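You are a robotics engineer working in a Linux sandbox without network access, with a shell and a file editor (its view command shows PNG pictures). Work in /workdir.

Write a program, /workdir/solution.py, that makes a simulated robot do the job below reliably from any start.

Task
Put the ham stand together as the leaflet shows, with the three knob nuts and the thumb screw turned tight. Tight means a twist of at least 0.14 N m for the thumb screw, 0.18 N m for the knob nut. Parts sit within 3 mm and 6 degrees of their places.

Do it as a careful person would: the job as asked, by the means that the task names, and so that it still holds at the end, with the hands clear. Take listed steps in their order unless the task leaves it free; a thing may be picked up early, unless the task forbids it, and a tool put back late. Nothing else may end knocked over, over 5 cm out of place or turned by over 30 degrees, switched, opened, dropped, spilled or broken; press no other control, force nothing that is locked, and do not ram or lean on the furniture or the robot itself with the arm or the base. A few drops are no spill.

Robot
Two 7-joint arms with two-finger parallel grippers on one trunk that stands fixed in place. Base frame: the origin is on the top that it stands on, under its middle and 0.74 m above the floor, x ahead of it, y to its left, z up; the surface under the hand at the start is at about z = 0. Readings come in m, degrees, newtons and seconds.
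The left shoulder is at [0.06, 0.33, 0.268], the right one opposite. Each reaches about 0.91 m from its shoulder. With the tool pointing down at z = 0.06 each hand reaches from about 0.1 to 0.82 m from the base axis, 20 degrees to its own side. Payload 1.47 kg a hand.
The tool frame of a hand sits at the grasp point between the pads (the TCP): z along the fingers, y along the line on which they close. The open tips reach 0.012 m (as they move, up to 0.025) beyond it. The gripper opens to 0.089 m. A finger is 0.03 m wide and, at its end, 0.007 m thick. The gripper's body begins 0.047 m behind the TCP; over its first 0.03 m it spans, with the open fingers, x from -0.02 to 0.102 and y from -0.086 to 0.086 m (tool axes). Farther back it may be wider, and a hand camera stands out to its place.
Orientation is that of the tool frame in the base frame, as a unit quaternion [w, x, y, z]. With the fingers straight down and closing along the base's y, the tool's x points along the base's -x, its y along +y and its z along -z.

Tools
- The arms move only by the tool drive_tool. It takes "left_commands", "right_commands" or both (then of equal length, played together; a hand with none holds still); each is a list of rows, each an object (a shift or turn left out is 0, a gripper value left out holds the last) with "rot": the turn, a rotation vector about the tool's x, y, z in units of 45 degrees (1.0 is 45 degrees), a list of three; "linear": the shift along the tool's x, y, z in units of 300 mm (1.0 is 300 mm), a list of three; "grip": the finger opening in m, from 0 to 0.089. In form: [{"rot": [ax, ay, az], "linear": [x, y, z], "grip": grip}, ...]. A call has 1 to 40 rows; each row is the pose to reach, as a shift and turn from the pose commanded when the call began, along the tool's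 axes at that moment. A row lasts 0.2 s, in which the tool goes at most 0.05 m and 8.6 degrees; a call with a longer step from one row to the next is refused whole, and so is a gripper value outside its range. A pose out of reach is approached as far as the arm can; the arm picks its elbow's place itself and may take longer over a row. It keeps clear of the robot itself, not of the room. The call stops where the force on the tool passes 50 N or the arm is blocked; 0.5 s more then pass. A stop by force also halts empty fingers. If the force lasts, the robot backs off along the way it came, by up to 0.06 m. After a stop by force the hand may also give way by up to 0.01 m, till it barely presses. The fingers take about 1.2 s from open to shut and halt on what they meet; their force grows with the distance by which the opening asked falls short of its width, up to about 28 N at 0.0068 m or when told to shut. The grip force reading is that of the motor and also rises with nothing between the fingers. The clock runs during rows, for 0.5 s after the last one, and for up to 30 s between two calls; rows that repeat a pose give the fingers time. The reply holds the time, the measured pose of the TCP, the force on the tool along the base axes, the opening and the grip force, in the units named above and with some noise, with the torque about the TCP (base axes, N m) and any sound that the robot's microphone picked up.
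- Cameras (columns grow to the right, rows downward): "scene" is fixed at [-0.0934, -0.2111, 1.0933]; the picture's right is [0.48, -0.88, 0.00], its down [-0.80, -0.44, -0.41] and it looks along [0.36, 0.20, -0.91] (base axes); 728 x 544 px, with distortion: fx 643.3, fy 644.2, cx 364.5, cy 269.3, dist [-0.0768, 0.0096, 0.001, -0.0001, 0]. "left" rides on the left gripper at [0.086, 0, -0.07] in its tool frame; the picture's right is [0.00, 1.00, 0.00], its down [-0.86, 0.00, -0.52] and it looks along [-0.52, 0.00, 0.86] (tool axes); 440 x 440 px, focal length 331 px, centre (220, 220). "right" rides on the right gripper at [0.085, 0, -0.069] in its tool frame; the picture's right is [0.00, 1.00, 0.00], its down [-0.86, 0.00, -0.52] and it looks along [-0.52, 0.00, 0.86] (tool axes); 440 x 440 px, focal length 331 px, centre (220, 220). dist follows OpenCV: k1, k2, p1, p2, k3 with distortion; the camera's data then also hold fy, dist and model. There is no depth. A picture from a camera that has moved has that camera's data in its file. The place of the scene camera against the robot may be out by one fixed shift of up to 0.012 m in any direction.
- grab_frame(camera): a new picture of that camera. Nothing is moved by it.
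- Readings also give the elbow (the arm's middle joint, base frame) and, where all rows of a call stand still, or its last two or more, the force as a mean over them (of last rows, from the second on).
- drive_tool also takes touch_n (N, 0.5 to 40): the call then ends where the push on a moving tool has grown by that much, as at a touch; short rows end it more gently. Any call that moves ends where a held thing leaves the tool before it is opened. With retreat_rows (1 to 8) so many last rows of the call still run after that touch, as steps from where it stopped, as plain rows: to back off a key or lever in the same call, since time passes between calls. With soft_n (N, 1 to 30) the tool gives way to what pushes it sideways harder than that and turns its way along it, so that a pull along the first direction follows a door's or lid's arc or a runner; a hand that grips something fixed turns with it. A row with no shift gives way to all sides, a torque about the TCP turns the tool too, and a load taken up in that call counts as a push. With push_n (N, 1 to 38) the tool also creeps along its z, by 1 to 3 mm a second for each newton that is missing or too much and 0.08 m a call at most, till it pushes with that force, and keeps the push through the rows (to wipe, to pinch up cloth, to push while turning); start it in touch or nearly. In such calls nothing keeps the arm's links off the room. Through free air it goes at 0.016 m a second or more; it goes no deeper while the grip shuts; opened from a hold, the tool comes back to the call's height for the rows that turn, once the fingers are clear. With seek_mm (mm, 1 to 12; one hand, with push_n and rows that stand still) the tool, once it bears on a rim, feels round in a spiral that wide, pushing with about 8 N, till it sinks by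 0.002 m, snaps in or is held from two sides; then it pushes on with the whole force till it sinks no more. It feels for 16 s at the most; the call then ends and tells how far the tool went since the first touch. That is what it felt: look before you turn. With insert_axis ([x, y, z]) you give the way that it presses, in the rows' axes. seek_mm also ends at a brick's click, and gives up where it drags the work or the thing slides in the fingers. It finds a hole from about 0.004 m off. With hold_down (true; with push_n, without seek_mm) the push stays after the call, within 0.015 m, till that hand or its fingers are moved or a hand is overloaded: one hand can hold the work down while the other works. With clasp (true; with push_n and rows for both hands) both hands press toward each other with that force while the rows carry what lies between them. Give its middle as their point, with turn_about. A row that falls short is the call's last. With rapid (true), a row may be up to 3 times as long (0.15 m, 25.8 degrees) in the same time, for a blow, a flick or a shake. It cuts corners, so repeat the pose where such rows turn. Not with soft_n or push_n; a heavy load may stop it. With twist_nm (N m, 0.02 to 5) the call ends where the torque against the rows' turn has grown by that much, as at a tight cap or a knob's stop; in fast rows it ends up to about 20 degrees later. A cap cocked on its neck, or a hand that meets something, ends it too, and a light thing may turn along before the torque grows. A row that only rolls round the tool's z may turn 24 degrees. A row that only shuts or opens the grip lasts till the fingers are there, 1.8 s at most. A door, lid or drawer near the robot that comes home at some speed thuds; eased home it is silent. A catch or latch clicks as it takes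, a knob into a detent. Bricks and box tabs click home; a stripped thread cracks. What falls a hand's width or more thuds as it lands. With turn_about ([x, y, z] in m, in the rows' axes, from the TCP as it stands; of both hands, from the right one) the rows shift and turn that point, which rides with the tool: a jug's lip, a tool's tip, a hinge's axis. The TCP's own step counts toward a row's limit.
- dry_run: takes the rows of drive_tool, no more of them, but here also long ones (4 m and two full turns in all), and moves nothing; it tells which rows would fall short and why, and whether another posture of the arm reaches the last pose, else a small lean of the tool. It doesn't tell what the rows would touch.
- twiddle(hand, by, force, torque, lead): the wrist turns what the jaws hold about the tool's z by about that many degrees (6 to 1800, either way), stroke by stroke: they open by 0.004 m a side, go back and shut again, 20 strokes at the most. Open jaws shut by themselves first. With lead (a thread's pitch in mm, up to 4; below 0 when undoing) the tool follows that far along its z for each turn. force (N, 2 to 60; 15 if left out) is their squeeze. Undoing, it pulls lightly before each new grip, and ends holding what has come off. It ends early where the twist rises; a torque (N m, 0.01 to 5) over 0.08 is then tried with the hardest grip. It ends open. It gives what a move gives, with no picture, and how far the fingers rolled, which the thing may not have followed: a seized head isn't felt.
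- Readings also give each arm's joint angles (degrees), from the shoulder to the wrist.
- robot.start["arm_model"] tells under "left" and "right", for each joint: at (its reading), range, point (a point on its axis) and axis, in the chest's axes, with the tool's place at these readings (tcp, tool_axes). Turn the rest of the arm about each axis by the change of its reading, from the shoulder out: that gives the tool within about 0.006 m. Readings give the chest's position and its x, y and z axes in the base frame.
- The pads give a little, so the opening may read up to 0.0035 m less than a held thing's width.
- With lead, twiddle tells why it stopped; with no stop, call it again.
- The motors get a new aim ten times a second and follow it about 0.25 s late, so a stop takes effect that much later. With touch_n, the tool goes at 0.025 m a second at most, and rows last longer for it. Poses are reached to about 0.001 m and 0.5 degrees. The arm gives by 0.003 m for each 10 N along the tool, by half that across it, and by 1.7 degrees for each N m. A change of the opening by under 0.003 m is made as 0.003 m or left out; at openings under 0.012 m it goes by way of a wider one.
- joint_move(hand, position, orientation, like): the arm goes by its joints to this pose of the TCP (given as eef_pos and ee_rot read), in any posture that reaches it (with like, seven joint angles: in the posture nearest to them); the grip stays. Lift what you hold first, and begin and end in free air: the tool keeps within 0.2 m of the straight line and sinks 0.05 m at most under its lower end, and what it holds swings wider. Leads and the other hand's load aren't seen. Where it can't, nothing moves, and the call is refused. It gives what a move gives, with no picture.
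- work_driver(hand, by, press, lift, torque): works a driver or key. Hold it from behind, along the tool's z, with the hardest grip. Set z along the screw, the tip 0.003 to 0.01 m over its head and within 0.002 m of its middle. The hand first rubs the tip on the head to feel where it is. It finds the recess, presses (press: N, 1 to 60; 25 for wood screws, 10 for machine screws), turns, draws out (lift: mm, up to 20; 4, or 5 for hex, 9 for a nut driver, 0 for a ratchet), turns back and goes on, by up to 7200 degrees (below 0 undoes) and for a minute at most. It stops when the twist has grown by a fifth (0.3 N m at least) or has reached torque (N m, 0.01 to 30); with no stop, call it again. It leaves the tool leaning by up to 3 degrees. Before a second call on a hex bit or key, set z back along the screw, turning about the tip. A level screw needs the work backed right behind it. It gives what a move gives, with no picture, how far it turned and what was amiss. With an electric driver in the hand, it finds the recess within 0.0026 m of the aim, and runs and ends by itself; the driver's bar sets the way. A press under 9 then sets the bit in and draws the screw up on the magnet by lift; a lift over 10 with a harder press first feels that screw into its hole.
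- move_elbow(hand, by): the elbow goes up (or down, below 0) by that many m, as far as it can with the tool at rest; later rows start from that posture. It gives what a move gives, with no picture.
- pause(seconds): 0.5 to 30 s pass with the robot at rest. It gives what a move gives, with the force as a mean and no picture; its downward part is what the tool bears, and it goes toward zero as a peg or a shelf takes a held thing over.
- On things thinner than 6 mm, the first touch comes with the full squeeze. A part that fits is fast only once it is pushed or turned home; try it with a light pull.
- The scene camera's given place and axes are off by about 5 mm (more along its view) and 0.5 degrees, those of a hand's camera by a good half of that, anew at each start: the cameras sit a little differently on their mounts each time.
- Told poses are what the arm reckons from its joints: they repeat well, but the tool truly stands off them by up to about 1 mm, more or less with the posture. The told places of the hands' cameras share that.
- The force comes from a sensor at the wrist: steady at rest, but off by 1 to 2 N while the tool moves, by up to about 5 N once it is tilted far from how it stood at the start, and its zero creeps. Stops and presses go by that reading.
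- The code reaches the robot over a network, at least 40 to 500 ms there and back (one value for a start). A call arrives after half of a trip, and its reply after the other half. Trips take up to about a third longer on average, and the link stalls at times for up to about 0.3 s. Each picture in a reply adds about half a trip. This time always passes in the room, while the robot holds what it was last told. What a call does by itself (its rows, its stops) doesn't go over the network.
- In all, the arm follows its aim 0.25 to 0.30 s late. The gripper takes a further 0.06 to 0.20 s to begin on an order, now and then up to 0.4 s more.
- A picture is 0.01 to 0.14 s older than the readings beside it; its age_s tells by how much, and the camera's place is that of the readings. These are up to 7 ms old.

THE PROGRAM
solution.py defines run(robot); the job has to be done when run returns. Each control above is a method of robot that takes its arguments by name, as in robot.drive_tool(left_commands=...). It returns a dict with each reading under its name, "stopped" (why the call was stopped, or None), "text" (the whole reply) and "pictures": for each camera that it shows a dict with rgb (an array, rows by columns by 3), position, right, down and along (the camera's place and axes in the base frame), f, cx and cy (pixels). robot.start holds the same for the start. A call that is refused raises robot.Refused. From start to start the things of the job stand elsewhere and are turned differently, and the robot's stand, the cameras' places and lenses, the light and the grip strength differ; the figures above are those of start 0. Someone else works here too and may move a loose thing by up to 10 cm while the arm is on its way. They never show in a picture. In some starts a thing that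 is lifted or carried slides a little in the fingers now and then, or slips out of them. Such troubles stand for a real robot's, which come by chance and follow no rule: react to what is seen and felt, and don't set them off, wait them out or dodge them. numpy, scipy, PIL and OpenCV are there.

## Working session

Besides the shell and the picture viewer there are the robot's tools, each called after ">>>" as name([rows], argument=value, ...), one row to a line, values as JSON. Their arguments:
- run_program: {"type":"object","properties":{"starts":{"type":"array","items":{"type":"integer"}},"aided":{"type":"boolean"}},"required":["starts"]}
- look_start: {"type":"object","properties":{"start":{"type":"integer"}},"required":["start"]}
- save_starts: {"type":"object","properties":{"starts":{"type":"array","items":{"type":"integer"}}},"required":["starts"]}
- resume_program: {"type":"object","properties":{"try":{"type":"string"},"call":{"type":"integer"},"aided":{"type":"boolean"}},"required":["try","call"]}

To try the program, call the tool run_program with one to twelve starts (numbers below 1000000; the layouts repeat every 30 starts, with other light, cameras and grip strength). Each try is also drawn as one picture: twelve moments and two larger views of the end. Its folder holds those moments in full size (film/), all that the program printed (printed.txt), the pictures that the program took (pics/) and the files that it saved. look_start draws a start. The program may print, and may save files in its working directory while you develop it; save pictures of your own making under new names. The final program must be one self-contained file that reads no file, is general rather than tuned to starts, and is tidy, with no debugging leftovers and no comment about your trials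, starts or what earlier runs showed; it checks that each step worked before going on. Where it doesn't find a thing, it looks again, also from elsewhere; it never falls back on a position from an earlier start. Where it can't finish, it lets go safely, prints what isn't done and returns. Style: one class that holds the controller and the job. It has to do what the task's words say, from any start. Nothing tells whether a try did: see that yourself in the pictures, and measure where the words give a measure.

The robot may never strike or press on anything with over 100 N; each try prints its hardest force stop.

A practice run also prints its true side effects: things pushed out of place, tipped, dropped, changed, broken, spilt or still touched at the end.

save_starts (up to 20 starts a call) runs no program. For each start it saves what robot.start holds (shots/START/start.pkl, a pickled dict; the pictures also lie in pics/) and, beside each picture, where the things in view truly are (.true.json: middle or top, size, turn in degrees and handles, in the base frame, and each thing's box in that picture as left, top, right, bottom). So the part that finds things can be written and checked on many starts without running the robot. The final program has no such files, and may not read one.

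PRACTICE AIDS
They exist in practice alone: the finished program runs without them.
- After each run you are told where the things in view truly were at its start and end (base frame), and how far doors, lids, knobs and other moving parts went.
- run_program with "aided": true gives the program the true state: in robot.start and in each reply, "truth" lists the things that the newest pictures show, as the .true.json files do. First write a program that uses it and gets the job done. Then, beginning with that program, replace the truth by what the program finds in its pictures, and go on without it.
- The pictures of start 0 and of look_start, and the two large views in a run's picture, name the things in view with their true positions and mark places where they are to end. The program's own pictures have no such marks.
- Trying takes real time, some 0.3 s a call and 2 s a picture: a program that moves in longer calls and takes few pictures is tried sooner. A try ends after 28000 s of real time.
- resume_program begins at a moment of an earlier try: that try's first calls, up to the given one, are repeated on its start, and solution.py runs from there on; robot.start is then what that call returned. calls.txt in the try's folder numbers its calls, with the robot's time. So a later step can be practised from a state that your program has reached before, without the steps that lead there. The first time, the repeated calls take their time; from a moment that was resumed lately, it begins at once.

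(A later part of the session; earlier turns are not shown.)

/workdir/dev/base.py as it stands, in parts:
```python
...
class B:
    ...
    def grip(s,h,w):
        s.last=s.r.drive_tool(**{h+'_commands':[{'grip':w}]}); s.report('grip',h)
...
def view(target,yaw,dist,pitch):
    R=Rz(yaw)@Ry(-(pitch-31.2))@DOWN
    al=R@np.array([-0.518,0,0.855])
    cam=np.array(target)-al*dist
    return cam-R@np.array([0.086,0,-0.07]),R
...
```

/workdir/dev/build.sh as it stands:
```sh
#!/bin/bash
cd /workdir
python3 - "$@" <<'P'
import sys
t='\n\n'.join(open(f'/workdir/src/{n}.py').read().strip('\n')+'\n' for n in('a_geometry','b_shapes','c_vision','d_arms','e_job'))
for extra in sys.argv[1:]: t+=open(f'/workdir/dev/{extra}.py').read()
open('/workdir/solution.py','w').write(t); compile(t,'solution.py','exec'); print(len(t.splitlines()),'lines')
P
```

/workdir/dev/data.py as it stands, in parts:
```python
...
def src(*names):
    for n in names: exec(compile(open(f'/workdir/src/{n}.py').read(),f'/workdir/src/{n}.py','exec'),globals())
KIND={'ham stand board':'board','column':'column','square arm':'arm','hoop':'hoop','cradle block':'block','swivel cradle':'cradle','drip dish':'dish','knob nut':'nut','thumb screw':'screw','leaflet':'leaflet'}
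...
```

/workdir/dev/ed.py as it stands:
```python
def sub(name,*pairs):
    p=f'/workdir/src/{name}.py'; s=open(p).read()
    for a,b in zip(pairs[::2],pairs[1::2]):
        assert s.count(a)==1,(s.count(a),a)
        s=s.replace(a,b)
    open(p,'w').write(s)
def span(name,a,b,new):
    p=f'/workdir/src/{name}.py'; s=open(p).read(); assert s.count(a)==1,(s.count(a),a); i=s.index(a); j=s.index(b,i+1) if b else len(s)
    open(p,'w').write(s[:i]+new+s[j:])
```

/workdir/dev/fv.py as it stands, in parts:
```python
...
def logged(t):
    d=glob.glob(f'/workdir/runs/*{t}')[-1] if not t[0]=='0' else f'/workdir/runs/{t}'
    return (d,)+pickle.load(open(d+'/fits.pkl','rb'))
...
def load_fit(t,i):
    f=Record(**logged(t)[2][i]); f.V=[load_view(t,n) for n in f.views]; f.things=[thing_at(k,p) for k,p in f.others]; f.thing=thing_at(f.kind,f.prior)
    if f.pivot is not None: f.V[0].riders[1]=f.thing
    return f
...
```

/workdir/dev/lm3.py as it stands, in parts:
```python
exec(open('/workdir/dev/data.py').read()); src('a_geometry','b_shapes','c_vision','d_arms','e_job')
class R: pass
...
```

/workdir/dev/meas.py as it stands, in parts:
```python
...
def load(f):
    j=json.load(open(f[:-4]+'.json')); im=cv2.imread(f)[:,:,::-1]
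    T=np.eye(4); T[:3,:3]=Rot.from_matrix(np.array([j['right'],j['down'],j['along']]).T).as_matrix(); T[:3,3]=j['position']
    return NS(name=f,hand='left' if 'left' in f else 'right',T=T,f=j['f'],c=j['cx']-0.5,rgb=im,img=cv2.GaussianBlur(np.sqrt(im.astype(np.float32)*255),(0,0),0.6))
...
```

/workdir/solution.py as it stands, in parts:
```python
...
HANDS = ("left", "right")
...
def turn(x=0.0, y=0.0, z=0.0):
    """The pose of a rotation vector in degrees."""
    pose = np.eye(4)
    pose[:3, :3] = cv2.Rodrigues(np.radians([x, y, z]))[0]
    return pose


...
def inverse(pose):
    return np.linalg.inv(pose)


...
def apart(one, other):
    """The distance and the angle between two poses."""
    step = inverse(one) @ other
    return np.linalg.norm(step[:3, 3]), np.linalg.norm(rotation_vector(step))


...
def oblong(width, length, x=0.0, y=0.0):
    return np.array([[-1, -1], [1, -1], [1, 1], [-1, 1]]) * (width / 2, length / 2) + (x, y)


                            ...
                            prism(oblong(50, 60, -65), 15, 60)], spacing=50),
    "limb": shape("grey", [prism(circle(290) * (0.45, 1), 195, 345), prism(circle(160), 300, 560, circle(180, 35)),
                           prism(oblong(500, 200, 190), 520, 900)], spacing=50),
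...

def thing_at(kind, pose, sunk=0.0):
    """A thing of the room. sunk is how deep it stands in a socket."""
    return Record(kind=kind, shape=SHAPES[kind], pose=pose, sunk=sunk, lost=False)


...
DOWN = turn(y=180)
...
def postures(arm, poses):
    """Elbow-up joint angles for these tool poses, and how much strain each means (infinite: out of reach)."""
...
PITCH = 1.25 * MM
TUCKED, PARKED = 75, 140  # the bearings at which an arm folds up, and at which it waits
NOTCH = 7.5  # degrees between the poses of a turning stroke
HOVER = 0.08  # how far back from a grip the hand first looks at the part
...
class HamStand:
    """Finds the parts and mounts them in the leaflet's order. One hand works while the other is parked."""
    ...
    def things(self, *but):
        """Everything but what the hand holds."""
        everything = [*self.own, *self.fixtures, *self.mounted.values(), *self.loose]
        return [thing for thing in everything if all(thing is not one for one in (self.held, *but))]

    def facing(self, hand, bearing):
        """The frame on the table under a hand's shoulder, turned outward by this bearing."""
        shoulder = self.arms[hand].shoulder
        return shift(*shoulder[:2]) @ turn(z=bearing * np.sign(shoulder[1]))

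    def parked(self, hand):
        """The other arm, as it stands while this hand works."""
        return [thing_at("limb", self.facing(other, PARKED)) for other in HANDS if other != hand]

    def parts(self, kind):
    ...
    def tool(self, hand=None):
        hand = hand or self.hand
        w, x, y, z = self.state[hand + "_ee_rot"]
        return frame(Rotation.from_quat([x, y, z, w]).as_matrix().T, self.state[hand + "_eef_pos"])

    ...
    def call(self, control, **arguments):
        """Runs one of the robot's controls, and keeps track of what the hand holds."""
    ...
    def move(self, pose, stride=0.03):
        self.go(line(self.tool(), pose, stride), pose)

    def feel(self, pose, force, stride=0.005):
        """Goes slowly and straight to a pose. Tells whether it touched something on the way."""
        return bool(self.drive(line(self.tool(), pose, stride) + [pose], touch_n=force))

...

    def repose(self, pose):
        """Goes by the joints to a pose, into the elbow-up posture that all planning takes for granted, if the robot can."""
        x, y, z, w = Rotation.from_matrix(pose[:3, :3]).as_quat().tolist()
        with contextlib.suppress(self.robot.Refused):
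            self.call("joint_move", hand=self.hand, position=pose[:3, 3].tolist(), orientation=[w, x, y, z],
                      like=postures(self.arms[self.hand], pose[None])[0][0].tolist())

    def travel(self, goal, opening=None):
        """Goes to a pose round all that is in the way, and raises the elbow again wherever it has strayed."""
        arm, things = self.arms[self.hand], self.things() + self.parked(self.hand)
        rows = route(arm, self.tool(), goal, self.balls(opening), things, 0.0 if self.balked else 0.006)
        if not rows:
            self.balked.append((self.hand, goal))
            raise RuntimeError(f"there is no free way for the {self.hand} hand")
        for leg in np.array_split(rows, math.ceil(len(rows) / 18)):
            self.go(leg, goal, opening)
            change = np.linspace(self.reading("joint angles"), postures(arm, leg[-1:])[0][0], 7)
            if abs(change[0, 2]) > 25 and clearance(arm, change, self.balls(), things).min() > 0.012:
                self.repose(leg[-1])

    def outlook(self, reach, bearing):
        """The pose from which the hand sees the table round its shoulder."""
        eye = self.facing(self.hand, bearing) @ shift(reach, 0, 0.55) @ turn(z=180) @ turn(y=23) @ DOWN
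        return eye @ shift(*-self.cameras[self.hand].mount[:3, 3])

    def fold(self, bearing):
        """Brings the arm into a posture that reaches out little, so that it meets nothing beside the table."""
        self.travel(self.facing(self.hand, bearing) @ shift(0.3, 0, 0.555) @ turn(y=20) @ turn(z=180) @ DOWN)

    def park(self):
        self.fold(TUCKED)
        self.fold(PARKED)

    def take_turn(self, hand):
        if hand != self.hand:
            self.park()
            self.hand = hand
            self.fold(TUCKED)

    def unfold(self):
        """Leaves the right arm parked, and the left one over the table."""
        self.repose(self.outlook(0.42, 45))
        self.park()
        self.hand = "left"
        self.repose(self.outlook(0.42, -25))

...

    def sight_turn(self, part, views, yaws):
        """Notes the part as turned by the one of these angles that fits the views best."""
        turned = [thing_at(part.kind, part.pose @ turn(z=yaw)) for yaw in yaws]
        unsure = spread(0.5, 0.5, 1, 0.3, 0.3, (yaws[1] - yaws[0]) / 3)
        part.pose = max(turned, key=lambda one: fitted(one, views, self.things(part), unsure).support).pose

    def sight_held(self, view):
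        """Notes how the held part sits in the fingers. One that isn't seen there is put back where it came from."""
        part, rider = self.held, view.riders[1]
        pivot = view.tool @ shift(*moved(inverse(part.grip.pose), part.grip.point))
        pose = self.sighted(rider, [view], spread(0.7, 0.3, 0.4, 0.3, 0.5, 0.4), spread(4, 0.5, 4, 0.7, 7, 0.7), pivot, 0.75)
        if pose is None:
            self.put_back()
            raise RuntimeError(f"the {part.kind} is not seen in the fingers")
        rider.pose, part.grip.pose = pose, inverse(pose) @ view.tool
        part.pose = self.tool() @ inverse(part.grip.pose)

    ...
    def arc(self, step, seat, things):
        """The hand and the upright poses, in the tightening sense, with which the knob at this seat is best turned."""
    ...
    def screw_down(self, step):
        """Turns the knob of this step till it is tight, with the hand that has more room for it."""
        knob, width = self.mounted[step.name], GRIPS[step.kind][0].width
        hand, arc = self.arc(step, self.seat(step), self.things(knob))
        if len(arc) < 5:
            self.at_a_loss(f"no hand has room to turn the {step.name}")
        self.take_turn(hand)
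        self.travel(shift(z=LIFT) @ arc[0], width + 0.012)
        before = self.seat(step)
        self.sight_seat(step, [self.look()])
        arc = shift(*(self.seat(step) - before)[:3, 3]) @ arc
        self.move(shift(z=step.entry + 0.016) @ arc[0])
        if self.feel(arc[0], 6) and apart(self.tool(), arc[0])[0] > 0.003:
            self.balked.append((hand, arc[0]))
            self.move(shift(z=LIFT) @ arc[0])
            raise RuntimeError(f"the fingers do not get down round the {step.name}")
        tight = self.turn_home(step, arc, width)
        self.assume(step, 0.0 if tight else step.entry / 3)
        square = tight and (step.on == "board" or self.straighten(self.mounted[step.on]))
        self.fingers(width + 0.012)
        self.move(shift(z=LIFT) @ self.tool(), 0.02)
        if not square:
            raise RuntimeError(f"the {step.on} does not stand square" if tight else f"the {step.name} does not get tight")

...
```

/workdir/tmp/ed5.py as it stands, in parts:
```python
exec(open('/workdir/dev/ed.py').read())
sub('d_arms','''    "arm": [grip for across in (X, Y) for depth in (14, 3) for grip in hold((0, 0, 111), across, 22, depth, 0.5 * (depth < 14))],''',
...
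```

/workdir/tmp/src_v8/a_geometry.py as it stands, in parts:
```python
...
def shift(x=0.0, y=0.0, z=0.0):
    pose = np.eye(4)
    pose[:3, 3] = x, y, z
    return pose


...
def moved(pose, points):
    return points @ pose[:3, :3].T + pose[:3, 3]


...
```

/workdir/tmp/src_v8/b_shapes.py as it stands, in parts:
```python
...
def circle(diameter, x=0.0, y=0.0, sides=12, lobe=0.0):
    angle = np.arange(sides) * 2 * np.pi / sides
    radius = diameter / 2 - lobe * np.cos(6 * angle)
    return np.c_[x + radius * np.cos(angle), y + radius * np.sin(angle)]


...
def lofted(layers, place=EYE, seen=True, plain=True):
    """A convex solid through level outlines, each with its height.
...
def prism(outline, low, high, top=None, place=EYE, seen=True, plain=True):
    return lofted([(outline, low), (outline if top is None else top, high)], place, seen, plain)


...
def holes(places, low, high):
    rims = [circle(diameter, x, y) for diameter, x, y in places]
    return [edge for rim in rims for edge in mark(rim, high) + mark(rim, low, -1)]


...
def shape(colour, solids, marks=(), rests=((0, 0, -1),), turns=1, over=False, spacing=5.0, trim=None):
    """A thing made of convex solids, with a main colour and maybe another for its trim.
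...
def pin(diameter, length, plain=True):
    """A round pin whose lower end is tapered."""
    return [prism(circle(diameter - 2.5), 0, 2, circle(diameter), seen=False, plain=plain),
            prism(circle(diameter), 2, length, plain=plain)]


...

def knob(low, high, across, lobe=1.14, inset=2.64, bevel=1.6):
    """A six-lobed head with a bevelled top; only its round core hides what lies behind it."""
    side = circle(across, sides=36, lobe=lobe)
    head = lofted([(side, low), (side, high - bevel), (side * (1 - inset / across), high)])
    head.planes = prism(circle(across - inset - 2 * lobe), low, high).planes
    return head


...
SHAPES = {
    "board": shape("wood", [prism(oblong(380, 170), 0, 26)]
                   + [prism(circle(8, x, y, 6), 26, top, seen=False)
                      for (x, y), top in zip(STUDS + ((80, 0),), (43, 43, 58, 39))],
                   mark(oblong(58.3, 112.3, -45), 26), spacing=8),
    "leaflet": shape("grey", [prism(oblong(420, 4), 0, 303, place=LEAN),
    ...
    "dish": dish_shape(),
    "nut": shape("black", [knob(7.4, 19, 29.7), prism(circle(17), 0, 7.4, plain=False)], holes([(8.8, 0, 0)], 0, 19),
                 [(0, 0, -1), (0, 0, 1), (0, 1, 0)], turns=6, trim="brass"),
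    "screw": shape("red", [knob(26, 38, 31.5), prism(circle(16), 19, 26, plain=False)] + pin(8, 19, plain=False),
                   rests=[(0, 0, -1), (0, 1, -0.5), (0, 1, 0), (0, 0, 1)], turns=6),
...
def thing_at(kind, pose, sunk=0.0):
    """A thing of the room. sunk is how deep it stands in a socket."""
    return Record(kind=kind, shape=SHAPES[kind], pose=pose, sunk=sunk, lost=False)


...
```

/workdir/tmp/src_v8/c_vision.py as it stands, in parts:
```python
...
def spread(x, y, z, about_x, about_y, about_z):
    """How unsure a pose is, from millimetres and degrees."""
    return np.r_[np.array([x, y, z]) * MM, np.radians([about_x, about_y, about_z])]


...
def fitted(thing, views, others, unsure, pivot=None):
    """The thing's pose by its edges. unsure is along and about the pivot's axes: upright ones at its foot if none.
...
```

```bash
cd /workdir && cat > dev/kn.py <<'E'
exec(open('/workdir/dev/fv.py').read().split("if __name__")[0])
import re
def cases(kind,spec):
    out=[]
    for t,idx in spec:
        for i in idx:
            r=logged(t)[2][i]
            if r['kind']!=kind or r.get('find') or r['pose'] is None: continue
            f=load_fit(t,i); T=[x for x in f.truth if KIND.get(x['name'])==kind]
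            if not T: continue
            c=moved(f.pose,SHAPES[kind].middle); x=min(T,key=lambda x:math.dist(x['centre'],c))
            f.true=shift(*(x['centre']-c))@f.pose; f.tag=f'{t[4:]}:{i}'; f.V=f.V[-1:]; out.append(f)
    return out
def knob2(low,high,across,lobe,inset,bevel,under):
    side=circle(across,sides=36,lobe=lobe); small=side*(1-inset/across)
    head=lofted(([(small,low),(side,low+bevel)] if under else [(side,low)])+[(side,high-bevel),(small,high)])
    head.planes=prism(circle(across-inset-2*lobe),low,high).planes
    return head
def model(p):
    return shape('red',[knob2(p['low'],38,p['across'],p['lobe'],p['inset'],p['bevel'],p['under']),prism(circle(p['hub']),p['foot'],p['low'],plain=False)]+pin(p['pin'],p['foot'],plain=False),rests=[(0,0,-1),(0,1,-.5),(0,1,0),(0,0,1)],turns=6,spacing=p.get('sp',3))
def score(m,C,show=False):
    S=[]
    for f in C:
        t=thing_at(f.kind,f.true); t.shape=m
        if f.pivot is not None: f.V[0].riders[1]=t
        r=fitted(t,f.V,f.things,spread(.8,.8,.8,1.5,1.5,1.5),shift(*moved(f.true,m.middle)))
        S.append(r.support); f.best=r
        if show: print(f.tag,'%.2f'%r.support,np.round((moved(r.pose,m.middle)-moved(f.true,m.middle))*1000,1))
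    return np.mean(S)
if __name__=='__main__':
    C=cases('screw',[('024_start235',[97,98,100,101,102,103,104,105,107,111,119,121]),('024_start216',[104,105,108,109,112,117]),('022_start158',[110,113,116]),('022_start154',[131,132,133])])
    p=dict(low=26,across=31.5,lobe=1.14,inset=2.64,bevel=1.6,under=0,hub=16,foot=19,pin=8); print(len(C),score(model(p),C,True))
    p.update(low=24,foot=16,under=1); best=score(model(p),C); print(best)
    for rnd in range(2):
        for k,d in (('low',.5),('foot',.5),('across',.3),('hub',.4),('pin',.3),('bevel',.3),('inset',.5),('lobe',.15)):
            for sg in (1,-1):
                moved_=False
                while True:
                    q={**p,k:round(p[k]+sg*d/(1+rnd),3)}; s=score(model(q),C)
                    if s>best+.001: p,best,moved_=q,s,True
                    else: break
                if moved_: break
        print(p,best,flush=True)
    print('no under',score(model({**p,'under':0}),C)); score(model(p),C,True)
E
time OMP_NUM_THREADS=1 python3 dev/kn.py
```

```text
start235:97 0.84 [-0.3 -0.4  0.5]
start235:98 0.84 [-0.1 -0.6  0.7]
start235:100 0.82 [-1.2  0.7  0.4]
start235:101 0.75 [-1.2  0.6  0.4]
start235:102 0.62 [-0.2  1.4 -1. ]
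start235:103 0.57 [-0.6  0.6  0.6]
start235:104 0.57 [-0.4  0.7  0.4]
start235:105 0.58 [-0.1  0.2 -0.7]
start235:107 0.62 [-0.4 -0.8 -0.2]
start235:111 0.60 [-0.4  0.4 -0.8]
start235:119 0.61 [ 0.4 -0.3  0.4]
start235:121 0.60 [ 0.7  0.8 -0.4]
start216:104 0.84 [ 0.1 -0.3  1.1]
start216:105 0.85 [ 0.6 -0.4  1.1]
start216:108 0.85 [-0.1  0.6  0.2]
start216:109 0.87 [-0.8 -0.1  0.6]
start216:112 0.85 [ 0.2 -0.3 -0. ]
start216:117 0.80 [-0.  -0.6  0.3]
start158:110 0.86 [-0.7  0.1 -0. ]
start158:113 0.85 [ 1.   0.7 -0. ]
start158:116 0.67 [ 0.2 -0.1  0.5]
start154:131 0.82 [-0.3 -2.   0.4]
start154:132 0.74 [-0.1 -1.8  0.5]
start154:133 0.72 [ 0.2 -1.  -0.2]
24 0.7389699862941704
0.8102943808762205
{'low': 24, 'across': 31.8, 'lobe': 1.14, 'inset': 2.64, 'bevel': 1.9, 'under': 1, 'hub': 16.4, 'foot': 16, 'pin': 7.7} 0.8613806138051898
{'low': 24, 'across': 31.8, 'lobe': 1.215, 'inset': 2.64, 'bevel': 1.9, 'under': 1, 'hub': 16.4, 'foot': 16, 'pin': 7.7} 0.8624852953112375
no under 0.8248090118144736
start235:97 0.90 [-0.3 -0.  -0.1]
start235:98 0.89 [-0.1 -0.  -0. ]
start235:100 0.87 [-0.2  0.6 -0.3]
start235:101 0.87 [ 0.   0.5 -0.5]
start235:102 0.90 [-0.3  1.1 -0.6]
start235:103 0.86 [-0.3  0.7  0.3]
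start235:104 0.84 [-0.4  0.6  0.1]
start235:105 0.86 [-1.1 -0.2 -0.1]
start235:107 0.86 [-0.4 -0.7 -0.3]
start235:111 0.83 [-0.6  1.1 -0.6]
start235:119 0.82 [ 0.4 -0.2 -0.9]
start235:121 0.77 [-0.6  0.2 -1.1]
start216:104 0.88 [-0.2 -0.2  0.5]
start216:105 0.87 [ 0.3 -0.3  0.6]
start216:108 0.88 [-0.  -0.2 -0.1]
start216:109 0.90 [-0.8 -0.3 -0.2]
start216:112 0.88 [ 0.2 -0.5 -0.9]
start216:117 0.82 [-0.  -0.6 -0.6]
start158:110 0.85 [-0.7  0.8 -0.4]
start158:113 0.85 [ 0.6 -0.6 -0. ]
start158:116 0.86 [0.3 0.1 0.3]
start154:131 0.86 [-0.6 -1.6 -0.3]
start154:132 0.88 [-0.4 -1.3 -0.6]
start154:133 0.89 [-0.  -0.2 -0.7]
real	0m15.455s
user	0m15.073s
sys	0m0.101s
```

```bash
cd /workdir && cat > dev/kn2.py <<'E'
exec(open('/workdir/dev/kn.py').read().split("if __name__")[0])
def model(p):
    return shape('black',[knob2(p['low'],p['high'],p['across'],p['lobe'],p['inset'],p['bevel'],p['under']),prism(circle(p['hub']),0,p['low'],plain=False)],holes([(p['hole'],0,0)],0,p['high']),[(0,0,-1),(0,0,1),(0,1,0)],turns=6,trim='brass',spacing=3)
C=cases('nut',[('020_start129',[39,40,41]),('020_start134',[48,50]),('020_start137',[47,48,49,51]),('020_start147',[52,53,56,58]),('022_start150',[67,68,71,80,83]),('022_start151',[58,61,67]),('022_start155',[71]),('022_start158',[61,62,64]),('024_start239',range(8,30))])
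p=dict(low=7.4,high=19,across=29.7,lobe=1.14,inset=2.64,bevel=1.6,under=0,hub=17,hole=8.8); print(len(C),score(model(p),C,True))
p.update(under=1); best=score(model(p),C); print(best)
for rnd in range(2):
    for k,d in (('low',.4),('high',.3),('across',.3),('hub',.4),('hole',.4),('bevel',.3),('inset',.5),('lobe',.15)):
        for sg in (1,-1):
            moved_=False
            while True:
                q={**p,k:round(p[k]+sg*d/(1+rnd),3)}; s=score(model(q),C)
                if s>best+.001: p,best,moved_=q,s,True
                else: break
            if moved_: break
    print(p,best,flush=True)
print('no under',score(model({**p,'under':0}),C)); score(model(p),C,True)
E
time OMP_NUM_THREADS=1 python3 dev/kn2.py | awk '{printf "%s | ", $0; if (NR%3==0) print ""}'
```

```text
Traceback (most recent call last):
  File "/workdir/dev/kn2.py", line 1, in <module>
    exec(open('/workdir/dev/kn.py').read().split("if __name__")[0])
    ~~~~^^^^^^^^^^^^^^^^^^^^^^^^^^^^^^^^^^^^^^^^^^^^^^^^^^^^^^^^^^^
  File "<string>", line 1
    exec(open('/workdir/dev/fv.py').read().split("
                                                 ^
SyntaxError: unterminated string literal (detected at line 1)

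real	0m0.033s
user	0m0.027s
sys	0m0.007s
```

```bash
cd /workdir && sed -i '1s/.*/exec(open("\/workdir\/dev\/kn.py").read().rsplit("\\nif __name__",1)[0])/' dev/kn2.py && time OMP_NUM_THREADS=1 python3 dev/kn2.py | awk '{printf "%s | ", $0; if (NR%3==0) print ""}'
```

```text
start129:39 0.69 [-0.2 -0.5 -0.6] | start129:40 0.63 [-0.2 -0.4 -0.7] | start129:41 0.74 [-0.1  0.  -0.5] | 
start134:48 0.80 [1.  0.  0.7] | start134:50 0.76 [ 0.6  0.6 -0.5] | start137:47 0.83 [ 0.4  0.4 -0.6] | 
start137:48 0.81 [ 0.3  0.5 -0.9] | start137:49 0.70 [-0.  -0.  -0.6] | start137:51 0.74 [ 0.3  0.1 -0.6] | 
start147:52 0.88 [ 0.3 -0.5 -0.6] | start147:53 0.89 [-0.1 -0.7 -0.3] | start147:56 0.79 [-0.2 -0.2 -0.3] | 
start147:58 0.86 [-0.1  0.4 -0. ] | start150:67 0.80 [-0.4  0.1 -0.7] | start150:68 0.77 [-0.3  0.4  0. ] | 
start150:71 0.88 [ 0.6 -0.5 -0.2] | start150:80 0.86 [ 0.2 -0.3 -0.3] | start150:83 0.72 [-0.1  0.1 -0.1] | 
start151:58 0.80 [ 0.5 -0.2 -0.4] | start151:61 0.75 [ 0.3 -0.3 -0.5] | start151:67 0.78 [ 0.  -0.1 -0.3] | 
start155:71 0.85 [-0.1  0.2 -0.5] | start158:61 0.84 [-0.2 -0.1 -0.7] | start158:62 0.71 [ 0.  -0.3 -0.8] | 
start158:64 0.73 [-0.6  0.8 -0.1] | start239:8 0.82 [ 0.1 -0.  -0.1] | start239:9 0.79 [ 0.1 -0.1 -0.5] | 
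start239:10 0.86 [-0.   0.7  0.2] | start239:12 0.89 [-0.3  0.1 -0.2] | start239:15 0.85 [ 0.7 -0.2  0.1] | 
start239:18 0.84 [0.5 0.2 0.2] | start239:19 0.71 [ 0.6 -0.3 -0.1] | start239:20 0.68 [ 0.4 -0.2 -0.1] | 
start239:21 0.76 [-0.   0.6 -0.1] | start239:23 0.72 [ 0.7 -0.1 -0.3] | start239:26 0.76 [-0.4  0.1  0.9] | 
start239:29 0.80 [0.4 0.2 0.9] | 37 0.7863152956561146 | 0.698708594431989 | 
{'low': 5.8, 'high': 19, 'across': 29.7, 'lobe': 0.99, 'inset': 2.64, 'bevel': 1.9, 'under': 1, 'hub': 16.2, 'hole': 8.8} 0.8373607161938439 | {'low': 6.0, 'high': 19.15, 'across': 29.7, 'lobe': 0.99, 'inset': 2.64, 'bevel': 1.9, 'under': 1, 'hub': 16.2, 'hole': 8.8} 0.8431201410165852 | no under 0.7900697105825554 | 
start129:39 0.87 [-0.3 -0.6 -1. ] | start129:40 0.80 [-0.1 -0.2 -0.8] | start129:41 0.85 [-0.1 -0.  -0.4] | 
start134:48 0.93 [1.2 0.2 0.2] | start134:50 0.85 [ 0.4  0.6 -0.2] | start137:47 0.86 [ 0.3  0.5 -0.6] | 
start137:48 0.88 [ 0.4  0.5 -0.9] | start137:49 0.89 [ 0.1 -0.2 -1. ] | start137:51 0.86 [ 0.4  0.1 -0.4] | 
start147:52 0.85 [ 0.6 -0.8  0.3] | start147:53 0.90 [ 0.1 -1.1  0.4] | start147:56 0.93 [-0.5 -0.4 -1. ] | 
start147:58 0.84 [-0.5  0.6  0.3] | start150:67 0.91 [-0.3  0.  -0.6] | start150:68 0.91 [-0.3  0.6  0. ] | 
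start150:71 0.87 [ 1.1 -0.5  0.1] | start150:80 0.83 [ 0.6 -0.6 -0.1] | start150:83 0.81 [-0.1  0.  -0.3] | 
start151:58 0.86 [ 0.6 -0.2 -0.4] | start151:61 0.87 [ 0.3 -0.2 -0.1] | start151:67 0.83 [ 0.  -0.1 -0.4] | 
start155:71 0.82 [-0.   0.2 -0.5] | start158:61 0.86 [ 0.  -0.1 -0.5] | start158:62 0.88 [ 0.2 -0.4 -1.1] | 
start158:64 0.84 [-0.5  0.9 -0.4] | start239:8 0.82 [ 0.2 -0.   0.2] | start239:9 0.83 [ 0.4 -0.1 -0.2] | 
start239:10 0.87 [0.3 0.8 0.4] | start239:12 0.91 [0.2 0.2 0.2] | start239:15 0.84 [ 0.9 -0.3  0.4] | 
start239:18 0.82 [0.6 0.3 0.3] | start239:19 0.70 [ 0.7 -0.2  0.1] | start239:20 0.67 [ 0.6 -0.1  0.1] | 
start239:21 0.79 [ 0.1  0.6 -0.1] | start239:23 0.74 [ 1.2 -0.   0. ] | start239:26 0.78 [-0.2  0.   1.1] | 
start239:29 0.81 [0.8 0.1 1.3] | 
real	0m26.462s
user	0m25.813s
sys	0m0.117s
```

```bash
cd /workdir && cat > tmp/e.py <<'E'
exec(open('/workdir/dev/ed.py').read())
span('b_shapes','def knob(','STUDS = ','''def knob(low, high, across, lobe=1.1, inset=2.64, bevel=1.9):
    """A six-lobed head with bevelled ends; only its round core hides what lies behind it."""
    side = circle(across, sides=36, lobe=lobe)
    end = side * (1 - inset / across)
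    head = lofted([(end, low), (side, low + bevel), (side, high - bevel), (end, high)])
    head.planes = prism(circle(across - inset - 2 * lobe), low, high).planes
    return head


''')
sub('b_shapes','[knob(7.4, 19, 29.7), prism(circle(17), 0, 7.4, plain=False)]','[knob(6, 19, 29.7), prism(circle(16.3), 0, 6, plain=False)]',
'[knob(26, 38, 31.5), prism(circle(16), 19, 26, plain=False)] + pin(8, 19, plain=False)','[knob(24, 38, 31.8), prism(circle(16.3), 16, 24, plain=False)] + pin(7.7, 16, plain=False)')
E
python3 tmp/e.py; python3 - <<'E'
import re,glob
for d in sorted(glob.glob('/workdir/runs/024*')):
    print(d[-8:],[ (m[0][0],max(eval(m[1]))) for m in re.findall(r'TW (\w+) (\[.*\])',open(d+'/dbg.txt').read())], re.findall(r'STRAIGHT .*',open(d+'/dbg.txt').read()))
exec(open('/workdir/dev/data.py').read()); src('a_geometry','b_shapes')
for k in ('screw','nut'): print([ (round(math.degrees(math.acos(r[2,2]))), round(moved(r,SHAPES[k].middle)[2]*1000,1)) for r in SHAPES[k].rests], len(SHAPES[k].edges))
E
grep -h "feel<screw_down" runs/024*/dbg.txt | grep -c stopped; grep -c "meet the" runs/024*/dbg.txt | grep -v ":0"; grep -h -B6 -A1 "TROUBLE.*\(short\|free way\|not seen in\)" runs/024_start2{16,26,28,36}/dbg.txt | cut -c1-260
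```

```text
start210 [('T', 0.4), ('T', 0.51), ('F', 0.03), ('T', 0.41), ('F', 0.03), ('T', 0.57)] ['STRAIGHT True -1.0']
start215 [('T', 0.33), ('T', 0.36), ('T', 0.33), ('T', 0.6)] ['STRAIGHT True -1.3']
start216 [('F', 0.03), ('T', 0.39), ('F', 0.03), ('F', 0.03), ('F', 0.03), ('T', 0.27), ('T', 0.36)] []
start217 [('F', 0.02), ('F', 0.02), ('T', 0.4), ('F', 0.0), ('T', 0.27), ('F', 0.01), ('T', 0.32), ('F', 0.02), ('T', 0.54)] ['STRAIGHT True -1.3']
start226 [('F', 0.03), ('T', 0.31), ('T', 0.46), ('F', 0.02), ('T', 0.47), ('F', 0.02), ('T', 0.52)] ['STRAIGHT True -1.4']
start228 [('F', 0.03), ('T', 0.44), ('T', 0.38), ('T', 0.46), ('F', 0.01), ('T', 0.6)] ['STRAIGHT True -1.0']
start232 [('T', 0.36), ('F', 0.02), ('T', 0.25), ('T', 0.33), ('F', 0.02), ('T', 0.4)] ['STRAIGHT True -0.6']
start235 [('T', 0.35), ('T', 0.27), ('T', 0.48)] []
start236 [('T', 0.29), ('T', 0.48), ('T', 0.45), ('T', 0.63)] ['STRAIGHT True -1.3']
start237 [('T', 0.46), ('T', 0.39), ('T', 0.37), ('T', 0.59)] ['STRAIGHT True -0.9']
start238 [] []
start239 [('T', 0.34), ('T', 0.32), ('T', 0.36), ('T', 0.45)] ['STRAIGHT True -0.9']
[(0, np.float64(19.0)), (62, np.float64(11.3)), (90, np.float64(16.4)), (180, np.float64(19.0))] 360
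[(0, np.float64(9.5)), (180, np.float64(9.5)), (90, np.float64(15.3))] 336
0
runs/024_start228/dbg.txt:19
   fit 102 screw held 0.45/0.53 L483 NONE
486 1275s drive travel<set_in l 12  [468.9, 108.6, 332.7] y-68.0 F [-0.7, 0.1, -0.4] T [0.01, -0.05, 0.01] w 0.0328 27.8 j [-3, -2, 103]  
487 1278s drive travel<set_in l 12  [520.0, -158.0, 100.4] y-150.3 F [-1.0, 0.3, -0.2] T [-0.03, -0.09, 0.01] w 0.0324 28.0 j [48, 11, 67]  
488 1282s drive feel<set_in l 12 {'touch_n': 3} [520.0, -159.6, 51.7] y-149.7 F [-0.9, 0.5, 1.1] T [-0.04, -0.08, 0.02] w 0.0324 27.9 j [52, 11, 70] stopped in row 12 (left hand): the force on the tool changed by as much as was asked; the commanded pose now li
489 1284s drive fingers<release l 1  [519.9, -159.6, 51.6] y-149.7 F [-0.98, 0.42, 0.42] T [-0.03, -0.08, 0.01] w 0.044 0.1 j [52, 11, 70]  
490 1286s drive move<release l 6  [520.2, -159.1, 132.0] y-149.7 F [-0.8, 0.2, 0.0] T [-0.01, -0.06, 0.01] w 0.044 0.0 j [47, 12, 66]  
!! TROUBLE the screw is not seen in the fingers
== STEP thumb screw after call 490
--
222 pic left
   fit 40 nut held 0.47/0.53 L474 NONE
223 577s drive travel<set_in l 15  [261.9, 51.0, 81.9] y-123.7 F [0.5, 0.0, -0.8] T [0.01, 0.07, -0.01] w 0.0307 27.0 j [-8, 2, 153]  
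224 580s drive feel<set_in l 12 {'touch_n': 3} [261.7, 49.8, 30.9] y-123.2 F [0.3, 0.0, -0.1] T [0.01, 0.09, 0.0] w 0.0304 26.6 j [1, 2, 155] stopped in row 12 (left hand): the force on the tool changed by as much as was asked; the commanded pose now lies on t
225 581s drive fingers<release l 1  [261.7, 49.8, 30.8] y-123.2 F [0.49, -0.09, -0.58] T [0.0, 0.1, -0.01] w 0.0429 0.0 j [1, 2, 155]  
226 583s drive move<release l 5  [261.3, 51.0, 110.9] y-123.2 F [0.1, 0.1, -0.5] T [-0.01, 0.01, -0.01] w 0.0429 0.1 j [-13, 2, 152]  
!! TROUBLE the nut is not seen in the fingers
== STEP third knob nut after call 226
--
409 947s drive strokes<screw_down l 32 {'twist_nm': 0.22} [256.9, 296.0, 301.8] y52.6 F [-0.4, 0.6, 0.4] T [-0.08, -0.07, -0.01] w 0.0213 0.0 j [-87, 32, 142]  {'left hand out of reach, approached as far as the arm can': "row 1 (row 1: the arm would meet the r
410 948s drive strokes<screw_down l 32 {'twist_nm': 0.22} [256.9, 296.0, 301.8] y52.6 F [-0.5, 0.4, 0.5] T [-0.06, -0.07, -0.01] w 0.0213 0.1 j [-87, 32, 142]  {'left hand out of reach, approached as far as the arm can': "row 1 (row 1: the arm would meet the r
411 949s drive strokes<screw_down l 32 {'twist_nm': 0.22} [256.9, 296.0, 301.8] y52.6 F [-0.5, 0.6, 0.4] T [-0.07, -0.07, -0.01] w 0.0213 0.0 j [-87, 32, 142]  {'left hand out of reach, approached as far as the arm can': "row 1 (row 1: the arm would meet the r
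412 950s drive fingers<tighten l 1  [256.9, 296.1, 301.8] y52.6 F [-0.48, 0.55, 0.44] T [-0.06, -0.07, -0.01] w 0.0399 0.1 j [-87, 32, 142]  
413 951s drive move<tighten l 2  [256.9, 296.1, 301.8] y52.6 F [-0.5, 0.6, 0.5] T [-0.08, -0.07, -0.01] w 0.0399 0.0 j [-87, 32, 142]  {'left hand out of reach, approached as far as the arm can': "row 1 (row 1: the arm would meet the robot's body; short by 0.0
414 952s drive move<tighten l 1  [257.0, 296.1, 301.8] y52.6 F [-0.47, 0.5, 0.44] T [-0.07, -0.07, -0.01] w 0.0399 0.1 j [-87, 32, 142]  
!! TROUBLE the left hand fell short of a pose: out of reach
== STEP thumb screw after call 414
--
   above [-0.7, 0.5, 3.4]
243 646s drive feel<set_in r 8 {'touch_n': 6} [273.6, 331.2, 79.2] y-15.1 F [-0.4, -1.0, 3.4] T [-0.08, 0.02, 0.02] w 0.0441 27.6 j [56, -1, 56]  
   above [0.5, 0.6, -0.8]
244 648s drive fingers<release r 1  [273.7, 331.2, 79.1] y-15.1 F [0.09, 0.21, 0.68] T [-0.05, 0.07, 0.02] w 0.0558 0.2 j [56, -1, 56]  
245 650s drive move<release r 6  [275.0, 330.8, 156.8] y-15.2 F [0.1, 0.3, 0.5] T [-0.04, 0.07, 0.03] w 0.0558 0.0 j [53, -1, 49]  
246 pic right
!! TROUBLE there is no free way for the right hand
== STEP swivel cradle after call 246
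```

```bash
cd /workdir && OMP_NUM_THREADS=1 python3 dev/fv.py 3 170 2 024_start216:102:rnf 024_start226:40:rnf; grep -n -A32 "^39[0-9] .*screw_down" runs/024_start228/dbg.txt | cut -c1-175 | sed -n '1,12p'; sed -n '/after call 414/,+32p' runs/024_start228/dbg.txt | cut -c1-175
```

```text
582:390 926s drive travel<screw_down l 10  [137.3, 620.6, 555.3] y75.4 F [-1.3, -0.1, 0.9] T [0.07, -0.22, 0.05] w 0.0888 0.0 j [5, 24, 52]  
583:391 930s drive travel<screw_down l 12  [257.2, 296.0, 331.2] y52.1 F [-0.4, 0.4, 0.4] T [-0.06, -0.06, 0.0] w 0.0441 0.0 j [-79, 30, 137]  
584-392 pic left
585-   fit 104 board  0.97/0.97 L863 [-0.6, 0.3, 0.3] 0.1d err [1.1, 0.1, 0.3] yaw-0 tilt 0/0
586-   fit 105 hoop  0.83/0.83 L592 [-0.1, -0.4, 0.1] 0.4d err [-0.3, 0.0, -0.0] yaw-0 tilt 0/0
587:393 932s drive move<screw_down l 2  [255.7, 296.6, 312.7] y52.6 F [-0.5, 0.4, 0.5] T [-0.05, -0.08, -0.01] w 0.0441 0.0 j [-82, 30, 141]  
588:394 933s drive feel<screw_down l 8 {'touch_n': 6} [256.7, 297.0, 301.8] y52.6 F [-0.5, 0.4, 0.4] T [-0.05, -0.08, -0.01] w 0.0441 0.0 j [-86, 32, 142]  {'left hand out of 
589:395 935s drive strokes<screw_down l 32 {'twist_nm': 0.22} [256.9, 296.1, 301.8] y52.6 F [-0.5, 0.5, 0.5] T [-0.07, -0.07, -0.01] w 0.0213 0.0 j [-87, 32, 142]  {'left hand
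590:396 936s drive strokes<screw_down l 32 {'twist_nm': 0.22} [256.9, 296.0, 301.8] y52.6 F [-0.4, 0.6, 0.5] T [-0.07, -0.07, -0.01] w 0.0213 0.0 j [-87, 32, 142]  {'left hand
591:397 936s drive strokes<screw_down l 32 {'twist_nm': 0.22} [256.9, 296.1, 301.8] y52.6 F [-0.4, 0.6, 0.5] T [-0.08, -0.07, -0.01] w 0.0213 0.1 j [-87, 32, 142]  {'left hand
592:398 937s drive strokes<screw_down l 32 {'twist_nm': 0.22} [256.9, 296.1, 301.8] y52.6 F [-0.5, 0.6, 0.5] T [-0.08, -0.07, -0.01] w 0.0213 0.1 j [-87, 32, 142]  {'left hand
593:399 938s drive strokes<screw_down l 32 {'twist_nm': 0.22} [256.9, 296.1, 301.8] y52.6 F [-0.4, 0.6, 0.4] T [-0.09, -0.06, -0.01] w 0.0213 0.2 j [-87, 32, 142]  {'left hand
== STEP thumb screw after call 414
415 954s drive travel<vantage l 8  [346.8, 297.9, 378.4] y0.0 F [-0.5, 0.4, 0.3] T [-0.06, -0.07, -0.01] w 0.0885 0.1 j [-58, 38, 120]  
416 956s joint travel<vantage l 0  [346.9, 296.8, 378.4] y0.1 F [-0.4, 0.4, 0.6] T [-0.05, -0.07, -0.01] w 0.0885 0.0 j [-35, 0, 124]  
417 pic left
418 961s drive travel<vantage l 19  [187.4, 239.5, 377.5] y-140.0 F [-0.3, 0.4, 0.3] T [-0.05, -0.07, -0.02] w 0.0885 0.1 j [-62, -7, 135]  
419 pic left
   fit 106 board  0.92/0.92 L1758 [-0.7, 0.1, -0.3] 0.1d err [0.4, 0.2, 0.0] yaw-0 tilt 0/0
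   fit 107 hoop  0.85/0.85 L672 [0.8, 0.1, -0.2] 0.7d err [-0.5, 0.1, -0.6] yaw1 tilt 0/0
   fit 108 screw  0.76/0.77 L529 [0.4, 0.4, -0.7] 1.0d err [-0.6, 0.4, -0.8] yaw0 tilt 0/0
   misfit thumb screw [0.1, -0.1, 7.8] 53.6 True
420 965s drive travel<screw_down l 11  [227.5, 262.7, 353.2] y-62.3 F [-0.6, 0.2, 0.4] T [-0.02, -0.1, 0.0] w 0.0435 0.0 j [-58, -1, 138]  
421 968s drive travel<screw_down l 10  [257.2, 297.9, 331.0] y7.3 F [-0.6, 0.4, 0.4] T [-0.05, -0.1, -0.01] w 0.0435 0.0 j [-56, 6, 142]  
422 pic left
   fit 109 board  0.98/0.98 L1015 [0.4, -0.0, 0.0] 0.1d err [0.7, 0.1, 0.1] yaw-0 tilt 0/0
   fit 110 hoop  0.78/0.81 L447 [-0.2, 0.0, 0.0] 0.3d err [-0.2, 0.1, -0.5] yaw0 tilt 0/0
423 969s drive move<screw_down l 2  [256.5, 296.5, 312.7] y7.2 F [-0.6, 0.5, 0.4] T [-0.08, -0.1, -0.01] w 0.0435 0.0 j [-57, 7, 145]  
424 971s drive feel<screw_down l 8 {'touch_n': 6} [256.8, 296.8, 280.9] y7.7 F [-0.5, 0.4, 0.5] T [-0.05, -0.08, -0.01] w 0.0435 0.0 j [-60, 8, 151]  
425 974s drive strokes<screw_down l 32 {'twist_nm': 0.22} [256.9, 297.6, 279.6] y-95.8 F [-0.6, 0.4, 0.3] T [-0.08, -0.17, -0.01] w 0.0324 28.0 j [-61, -13, 151] stopped in ro
426 975s drive fingers<tighten l 1  [256.8, 297.7, 279.6] y-95.8 F [-0.62, 0.39, 0.21] T [-0.05, -0.11, -0.01] w 0.0399 0.0 j [-61, -13, 151]  
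427 978s drive move<tighten l 14  [256.9, 297.3, 280.7] y7.6 F [-0.5, 0.3, 0.2] T [-0.04, -0.09, -0.01] w 0.0399 0.1 j [-59, 8, 151]  
428 980s drive fingers<tighten l 1  [257.0, 297.3, 280.7] y7.6 F [-0.56, 0.24, 0.38] T [-0.04, -0.09, -0.01] w 0.0333 27.8 j [-59, 8, 151]  
429 981s drive tighten<screw_down l 2  [256.9, 297.3, 280.7] y5.2 F [-0.7, 0.2, 0.5] T [-0.03, -0.11, -0.02] w 0.0333 28.4 j [-59, 7, 151]  
430 982s drive tighten<screw_down l 2  [256.9, 297.3, 280.7] y2.7 F [-0.6, 0.2, 0.5] T [-0.02, -0.07, -0.02] w 0.0333 28.1 j [-59, 7, 151]  
431 983s drive tighten<screw_down l 2  [256.9, 297.3, 280.7] y0.0 F [-0.8, 0.2, 0.4] T [-0.01, -0.1, -0.02] w 0.0333 27.9 j [-59, 6, 151]  
432 984s drive tighten<screw_down l 2  [256.8, 297.3, 280.7] y-2.6 F [-0.8, 0.2, 0.5] T [-0.01, -0.1, -0.01] w 0.0333 28.1 j [-59, 6, 151]  
433 985s drive tighten<screw_down l 2  [256.8, 297.4, 280.7] y-4.9 F [-0.7, 0.3, 0.5] T [0.0, -0.09, -0.01] w 0.0333 27.8 j [-58, 5, 151]  
434 986s drive tighten<screw_down l 2  [256.8, 297.3, 280.7] y-7.5 F [-0.7, 0.2, 0.5] T [-0.01, -0.11, -0.01] w 0.0333 28.0 j [-58, 5, 151]  
435 987s drive tighten<screw_down l 2  [256.8, 297.3, 280.6] y-9.8 F [-0.7, 0.4, 0.4] T [-0.04, -0.14, 0.0] w 0.0333 28.3 j [-58, 4, 151]  
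436 988s drive tighten<screw_down l 2  [256.7, 297.2, 280.6] y-12.3 F [-1.0, 0.0, 0.4] T [-0.06, -0.11, 0.0] w 0.0333 27.6 j [-58, 4, 151]  
437 989s drive tighten<screw_down l 2  [256.7, 297.2, 280.6] y-14.9 F [-0.9, 0.2, 0.5] T [-0.07, -0.12, 0.01] w 0.0333 28.4 j [-58, 3, 151]  
   TW False [-0.02, -0.02, -0.02, -0.01, -0.01, -0.01, 0.0, 0.0, 0.01]
438 990s drive fingers<screw_down l 1  [256.7, 297.1, 280.6] y-14.9 F [-0.77, 0.32, 0.29] T [-0.04, -0.13, -0.01] w 0.0396 0.0 j [-58, 3, 151]  
439 992s drive move<screw_down l 4  [256.8, 297.3, 280.4] y7.5 F [-0.8, 0.2, 0.2] T [-0.02, -0.14, -0.01] w 0.0396 0.0 j [-59, 7, 151]  
```

View /workdir/tmp/a.png

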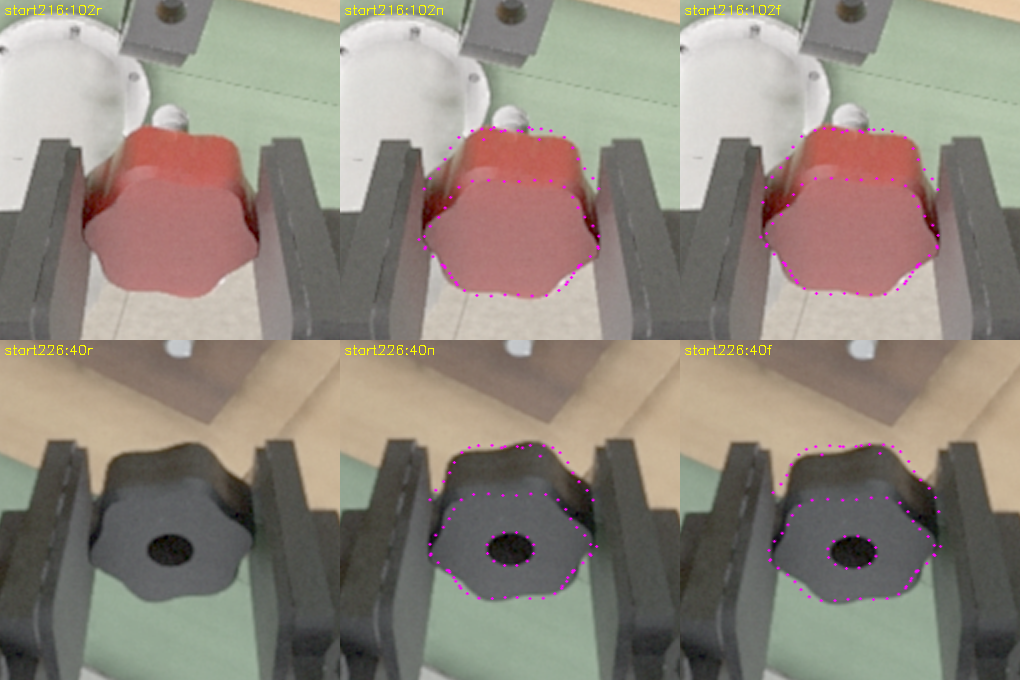

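```bash
cd /workdir && cat > tmp/e.py <<'E'
exec(open('/workdir/dev/ed.py').read())
sub('e_job',
'''TUCKED, PARKED = 75, 140  # the bearings at which an arm folds up, and at which it waits
''','''PARKED, SWIVEL = 85, 55  # the bearing of a waiting hand, and how much farther its broad shoulder is turned
''',
'''        return [thing_at("limb", self.facing(other, PARKED)) for other in HANDS if other != hand]
''','''        other, = set(HANDS) - {hand}
        return [thing_at("upper arm", self.facing(other, PARKED + SWIVEL)), thing_at("forearm", self.facing(other, PARKED))]
''',
'''        if self.feel(arc[0], 6) and apart(self.tool(), arc[0])[0] > 0.003:
''','''        self.feel(arc[0], 6)
        if apart(self.tool(), arc[0])[0] > 0.003:
''',
'''        pivot = view.tool @ shift(*moved(inverse(part.grip.pose), part.grip.point))
''','''        pivot = view.tool @ shift(*moved(inverse(part.grip.pose), part.grip.point))
        if part.kind in ("nut", "screw"):
            self.sight_turn(rider, [view], range(-15, 16, 3))
''')
span('e_job','    def repose(self, pose):','    def travel(','''    def repose(self, pose, swivel=0):
        """Goes by the joints to a pose, into the elbow-up posture that all planning takes for granted, if the robot can.

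        An upright upper arm can also be swivelled outward, while the forearm stays.
        """
        arm, (x, y, z, w) = self.arms[self.hand], Rotation.from_matrix(pose[:3, :3]).as_quat().tolist()
        like = postures(arm, pose[None])[0][0]
        like[[0, 2]] -= swivel * np.sign(arm.shoulder[1])
        with contextlib.suppress(self.robot.Refused):
            self.call("joint_move", hand=self.hand, position=pose[:3, 3].tolist(), orientation=[w, x, y, z], like=like.tolist())

''')
span('e_job','    def fold(self, bearing):','    def unfold(self):','''    def park(self):
        """Folds the arm up beside its shoulder, where it is out of the other's way and reaches out little."""
        pose = self.facing(self.hand, PARKED) @ shift(0.3, 0, 0.555) @ turn(y=20) @ turn(z=180) @ DOWN
        self.travel(pose)
        self.repose(pose, SWIVEL)

    def take_turn(self, hand):
        if hand != self.hand:
            self.park()
            self.hand = hand
            self.repose(self.tool())

''')
span('e_job','    def sight_turn(','    def sight_held(','''    def sight_turn(self, part, views, yaws):
        """Notes the part as turned by the one of these angles that fits the views best."""
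        def support(pose):
            part.pose = pose
            return fitted(part, views, self.things(), spread(0.5, 0.5, 1, 0.3, 0.3, (yaws[1] - yaws[0]) / 3)).support

        part.pose = max([part.pose @ turn(z=yaw) for yaw in yaws], key=support)

''')
span('b_shapes','    "limb": shape(','}\n\n\ndef thing_at','''    "upper arm": shape("grey", [prism(circle(290) * (0.45, 1), 195, 345), prism(circle(160), 300, 560, circle(180, 35))],
                       spacing=50),
    "forearm": shape("grey", [prism(oblong(500, 220, 190), 520, 900)], spacing=50),
''')
E
python3 tmp/e.py; cat > tmp/t.py <<'E'


def run(robot):
    job=HamStand(robot)
    def show(t): print(t,job.state['time_s'],job.state['left_joint angles'],job.state['right_joint angles'],job.state['stopped'])
    job.unfold(); show('unfold')
    job.take_turn('right'); show('right')
    job.travel(job.outlook(.42,-25)); show('out')
    job.take_turn('left'); show('left')
    for d,b in ((.16,45),(.15,45),(.14,45),(.14,20),(.14,70),(.13,45)):
        P=shift(.06+d*math.cos(math.radians(b)),-.33+d*math.sin(math.radians(b)),.13)@turn(z=180)@DOWN
        try:
            job.parked=lambda h:[]
            if d==.16: job.travel(shift(z=.1)@shift(.05,.05)@P)
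            job.move(P); print(d,b,'ok',[k for k in job.state if 'reach' in k])
        except RuntimeError as e: print(d,b,e)
    job.take_turn('right'); show('right')
    for d,b in ((.16,45),(.15,45),(.14,45),(.14,20),(.14,70),(.13,45)):
        P=shift(.06+d*math.cos(math.radians(b)),.33-d*math.sin(math.radians(b)),.13)@turn(z=180)@DOWN
        try:
            if d==.16: job.travel(shift(z=.1)@shift(.05,-.05)@P)
            job.move(P); print(d,b,'ok',[k for k in job.state if 'reach' in k])
        except RuntimeError as e: print(d,b,e)
    job.park(); show('end')
E
dev/build.sh && cat tmp/t.py >> solution.py; python3 - <<'E'
import json,glob
for n in (23,3,13,20):
    T={}
    for c in('scene','left','right'):
        j=json.load(open(f'/workdir/shots/{n}/pics/000_{c}.true.json')); j=j if isinstance(j,list) else j['things']
        for t in j: T[(t['name'],tuple(t['centre']))]=t
    print(n,[(k[0][:6],k[1][:2]) for k in T])
E
```

```text
1775 lines
23 [('ham st', (0.254, -0.092)), ('column', (0.07, 0.204)), ('square', (0.205, 0.275)), ('hoop', (0.29, 0.275)), ('cradle', (0.211, -0.368)), ('drip d', (0.401, -0.396)), ('knob n', (0.453, 0.099)), ('knob n', (0.397, 0.156)), ('knob n', (0.097, -0.06)), ('thumb ', (0.451, -0.231)), ('leafle', (0.609, -0.128))]
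3 [('ham st', (0.306, 0.073)), ('column', (0.291, 0.539)), ('square', (0.255, 0.425)), ('hoop', (0.34, 0.425)), ('cradle', (0.216, -0.206)), ('swivel', (0.258, -0.413)), ('drip d', (0.583, -0.278)), ('knob n', (0.31, 0.332)), ('knob n', (0.45, -0.072)), ('thumb ', (0.38, -0.396)), ('leafle', (0.606, 0.031))]
13 [('ham st', (0.295, 0.15)), ('column', (0.164, 0.541)), ('square', (0.255, 0.525)), ('hoop', (0.34, 0.525)), ('cradle', (0.309, -0.116)), ('swivel', (0.421, -0.334)), ('drip d', (0.447, -0.079)), ('knob n', (0.165, 0.166)), ('knob n', (0.479, 0.042)), ('knob n', (0.445, 0.293)), ('thumb ', (0.141, -0.011)), ('leafle', (0.639, 0.192))]
20 [('ham st', (0.31, 0.163)), ('column', (0.294, 0.441)), ('square', (0.255, 0.525)), ('hoop', (0.34, 0.525)), ('cradle', (0.275, -0.129)), ('swivel', (0.447, -0.248)), ('drip d', (0.558, -0.098)), ('knob n', (0.462, 0.239)), ('knob n', (0.432, 0.456)), ('knob n', (0.13, 0.132)), ('thumb ', (0.102, -0.03)), ('leafle', (0.644, 0.199))]
```

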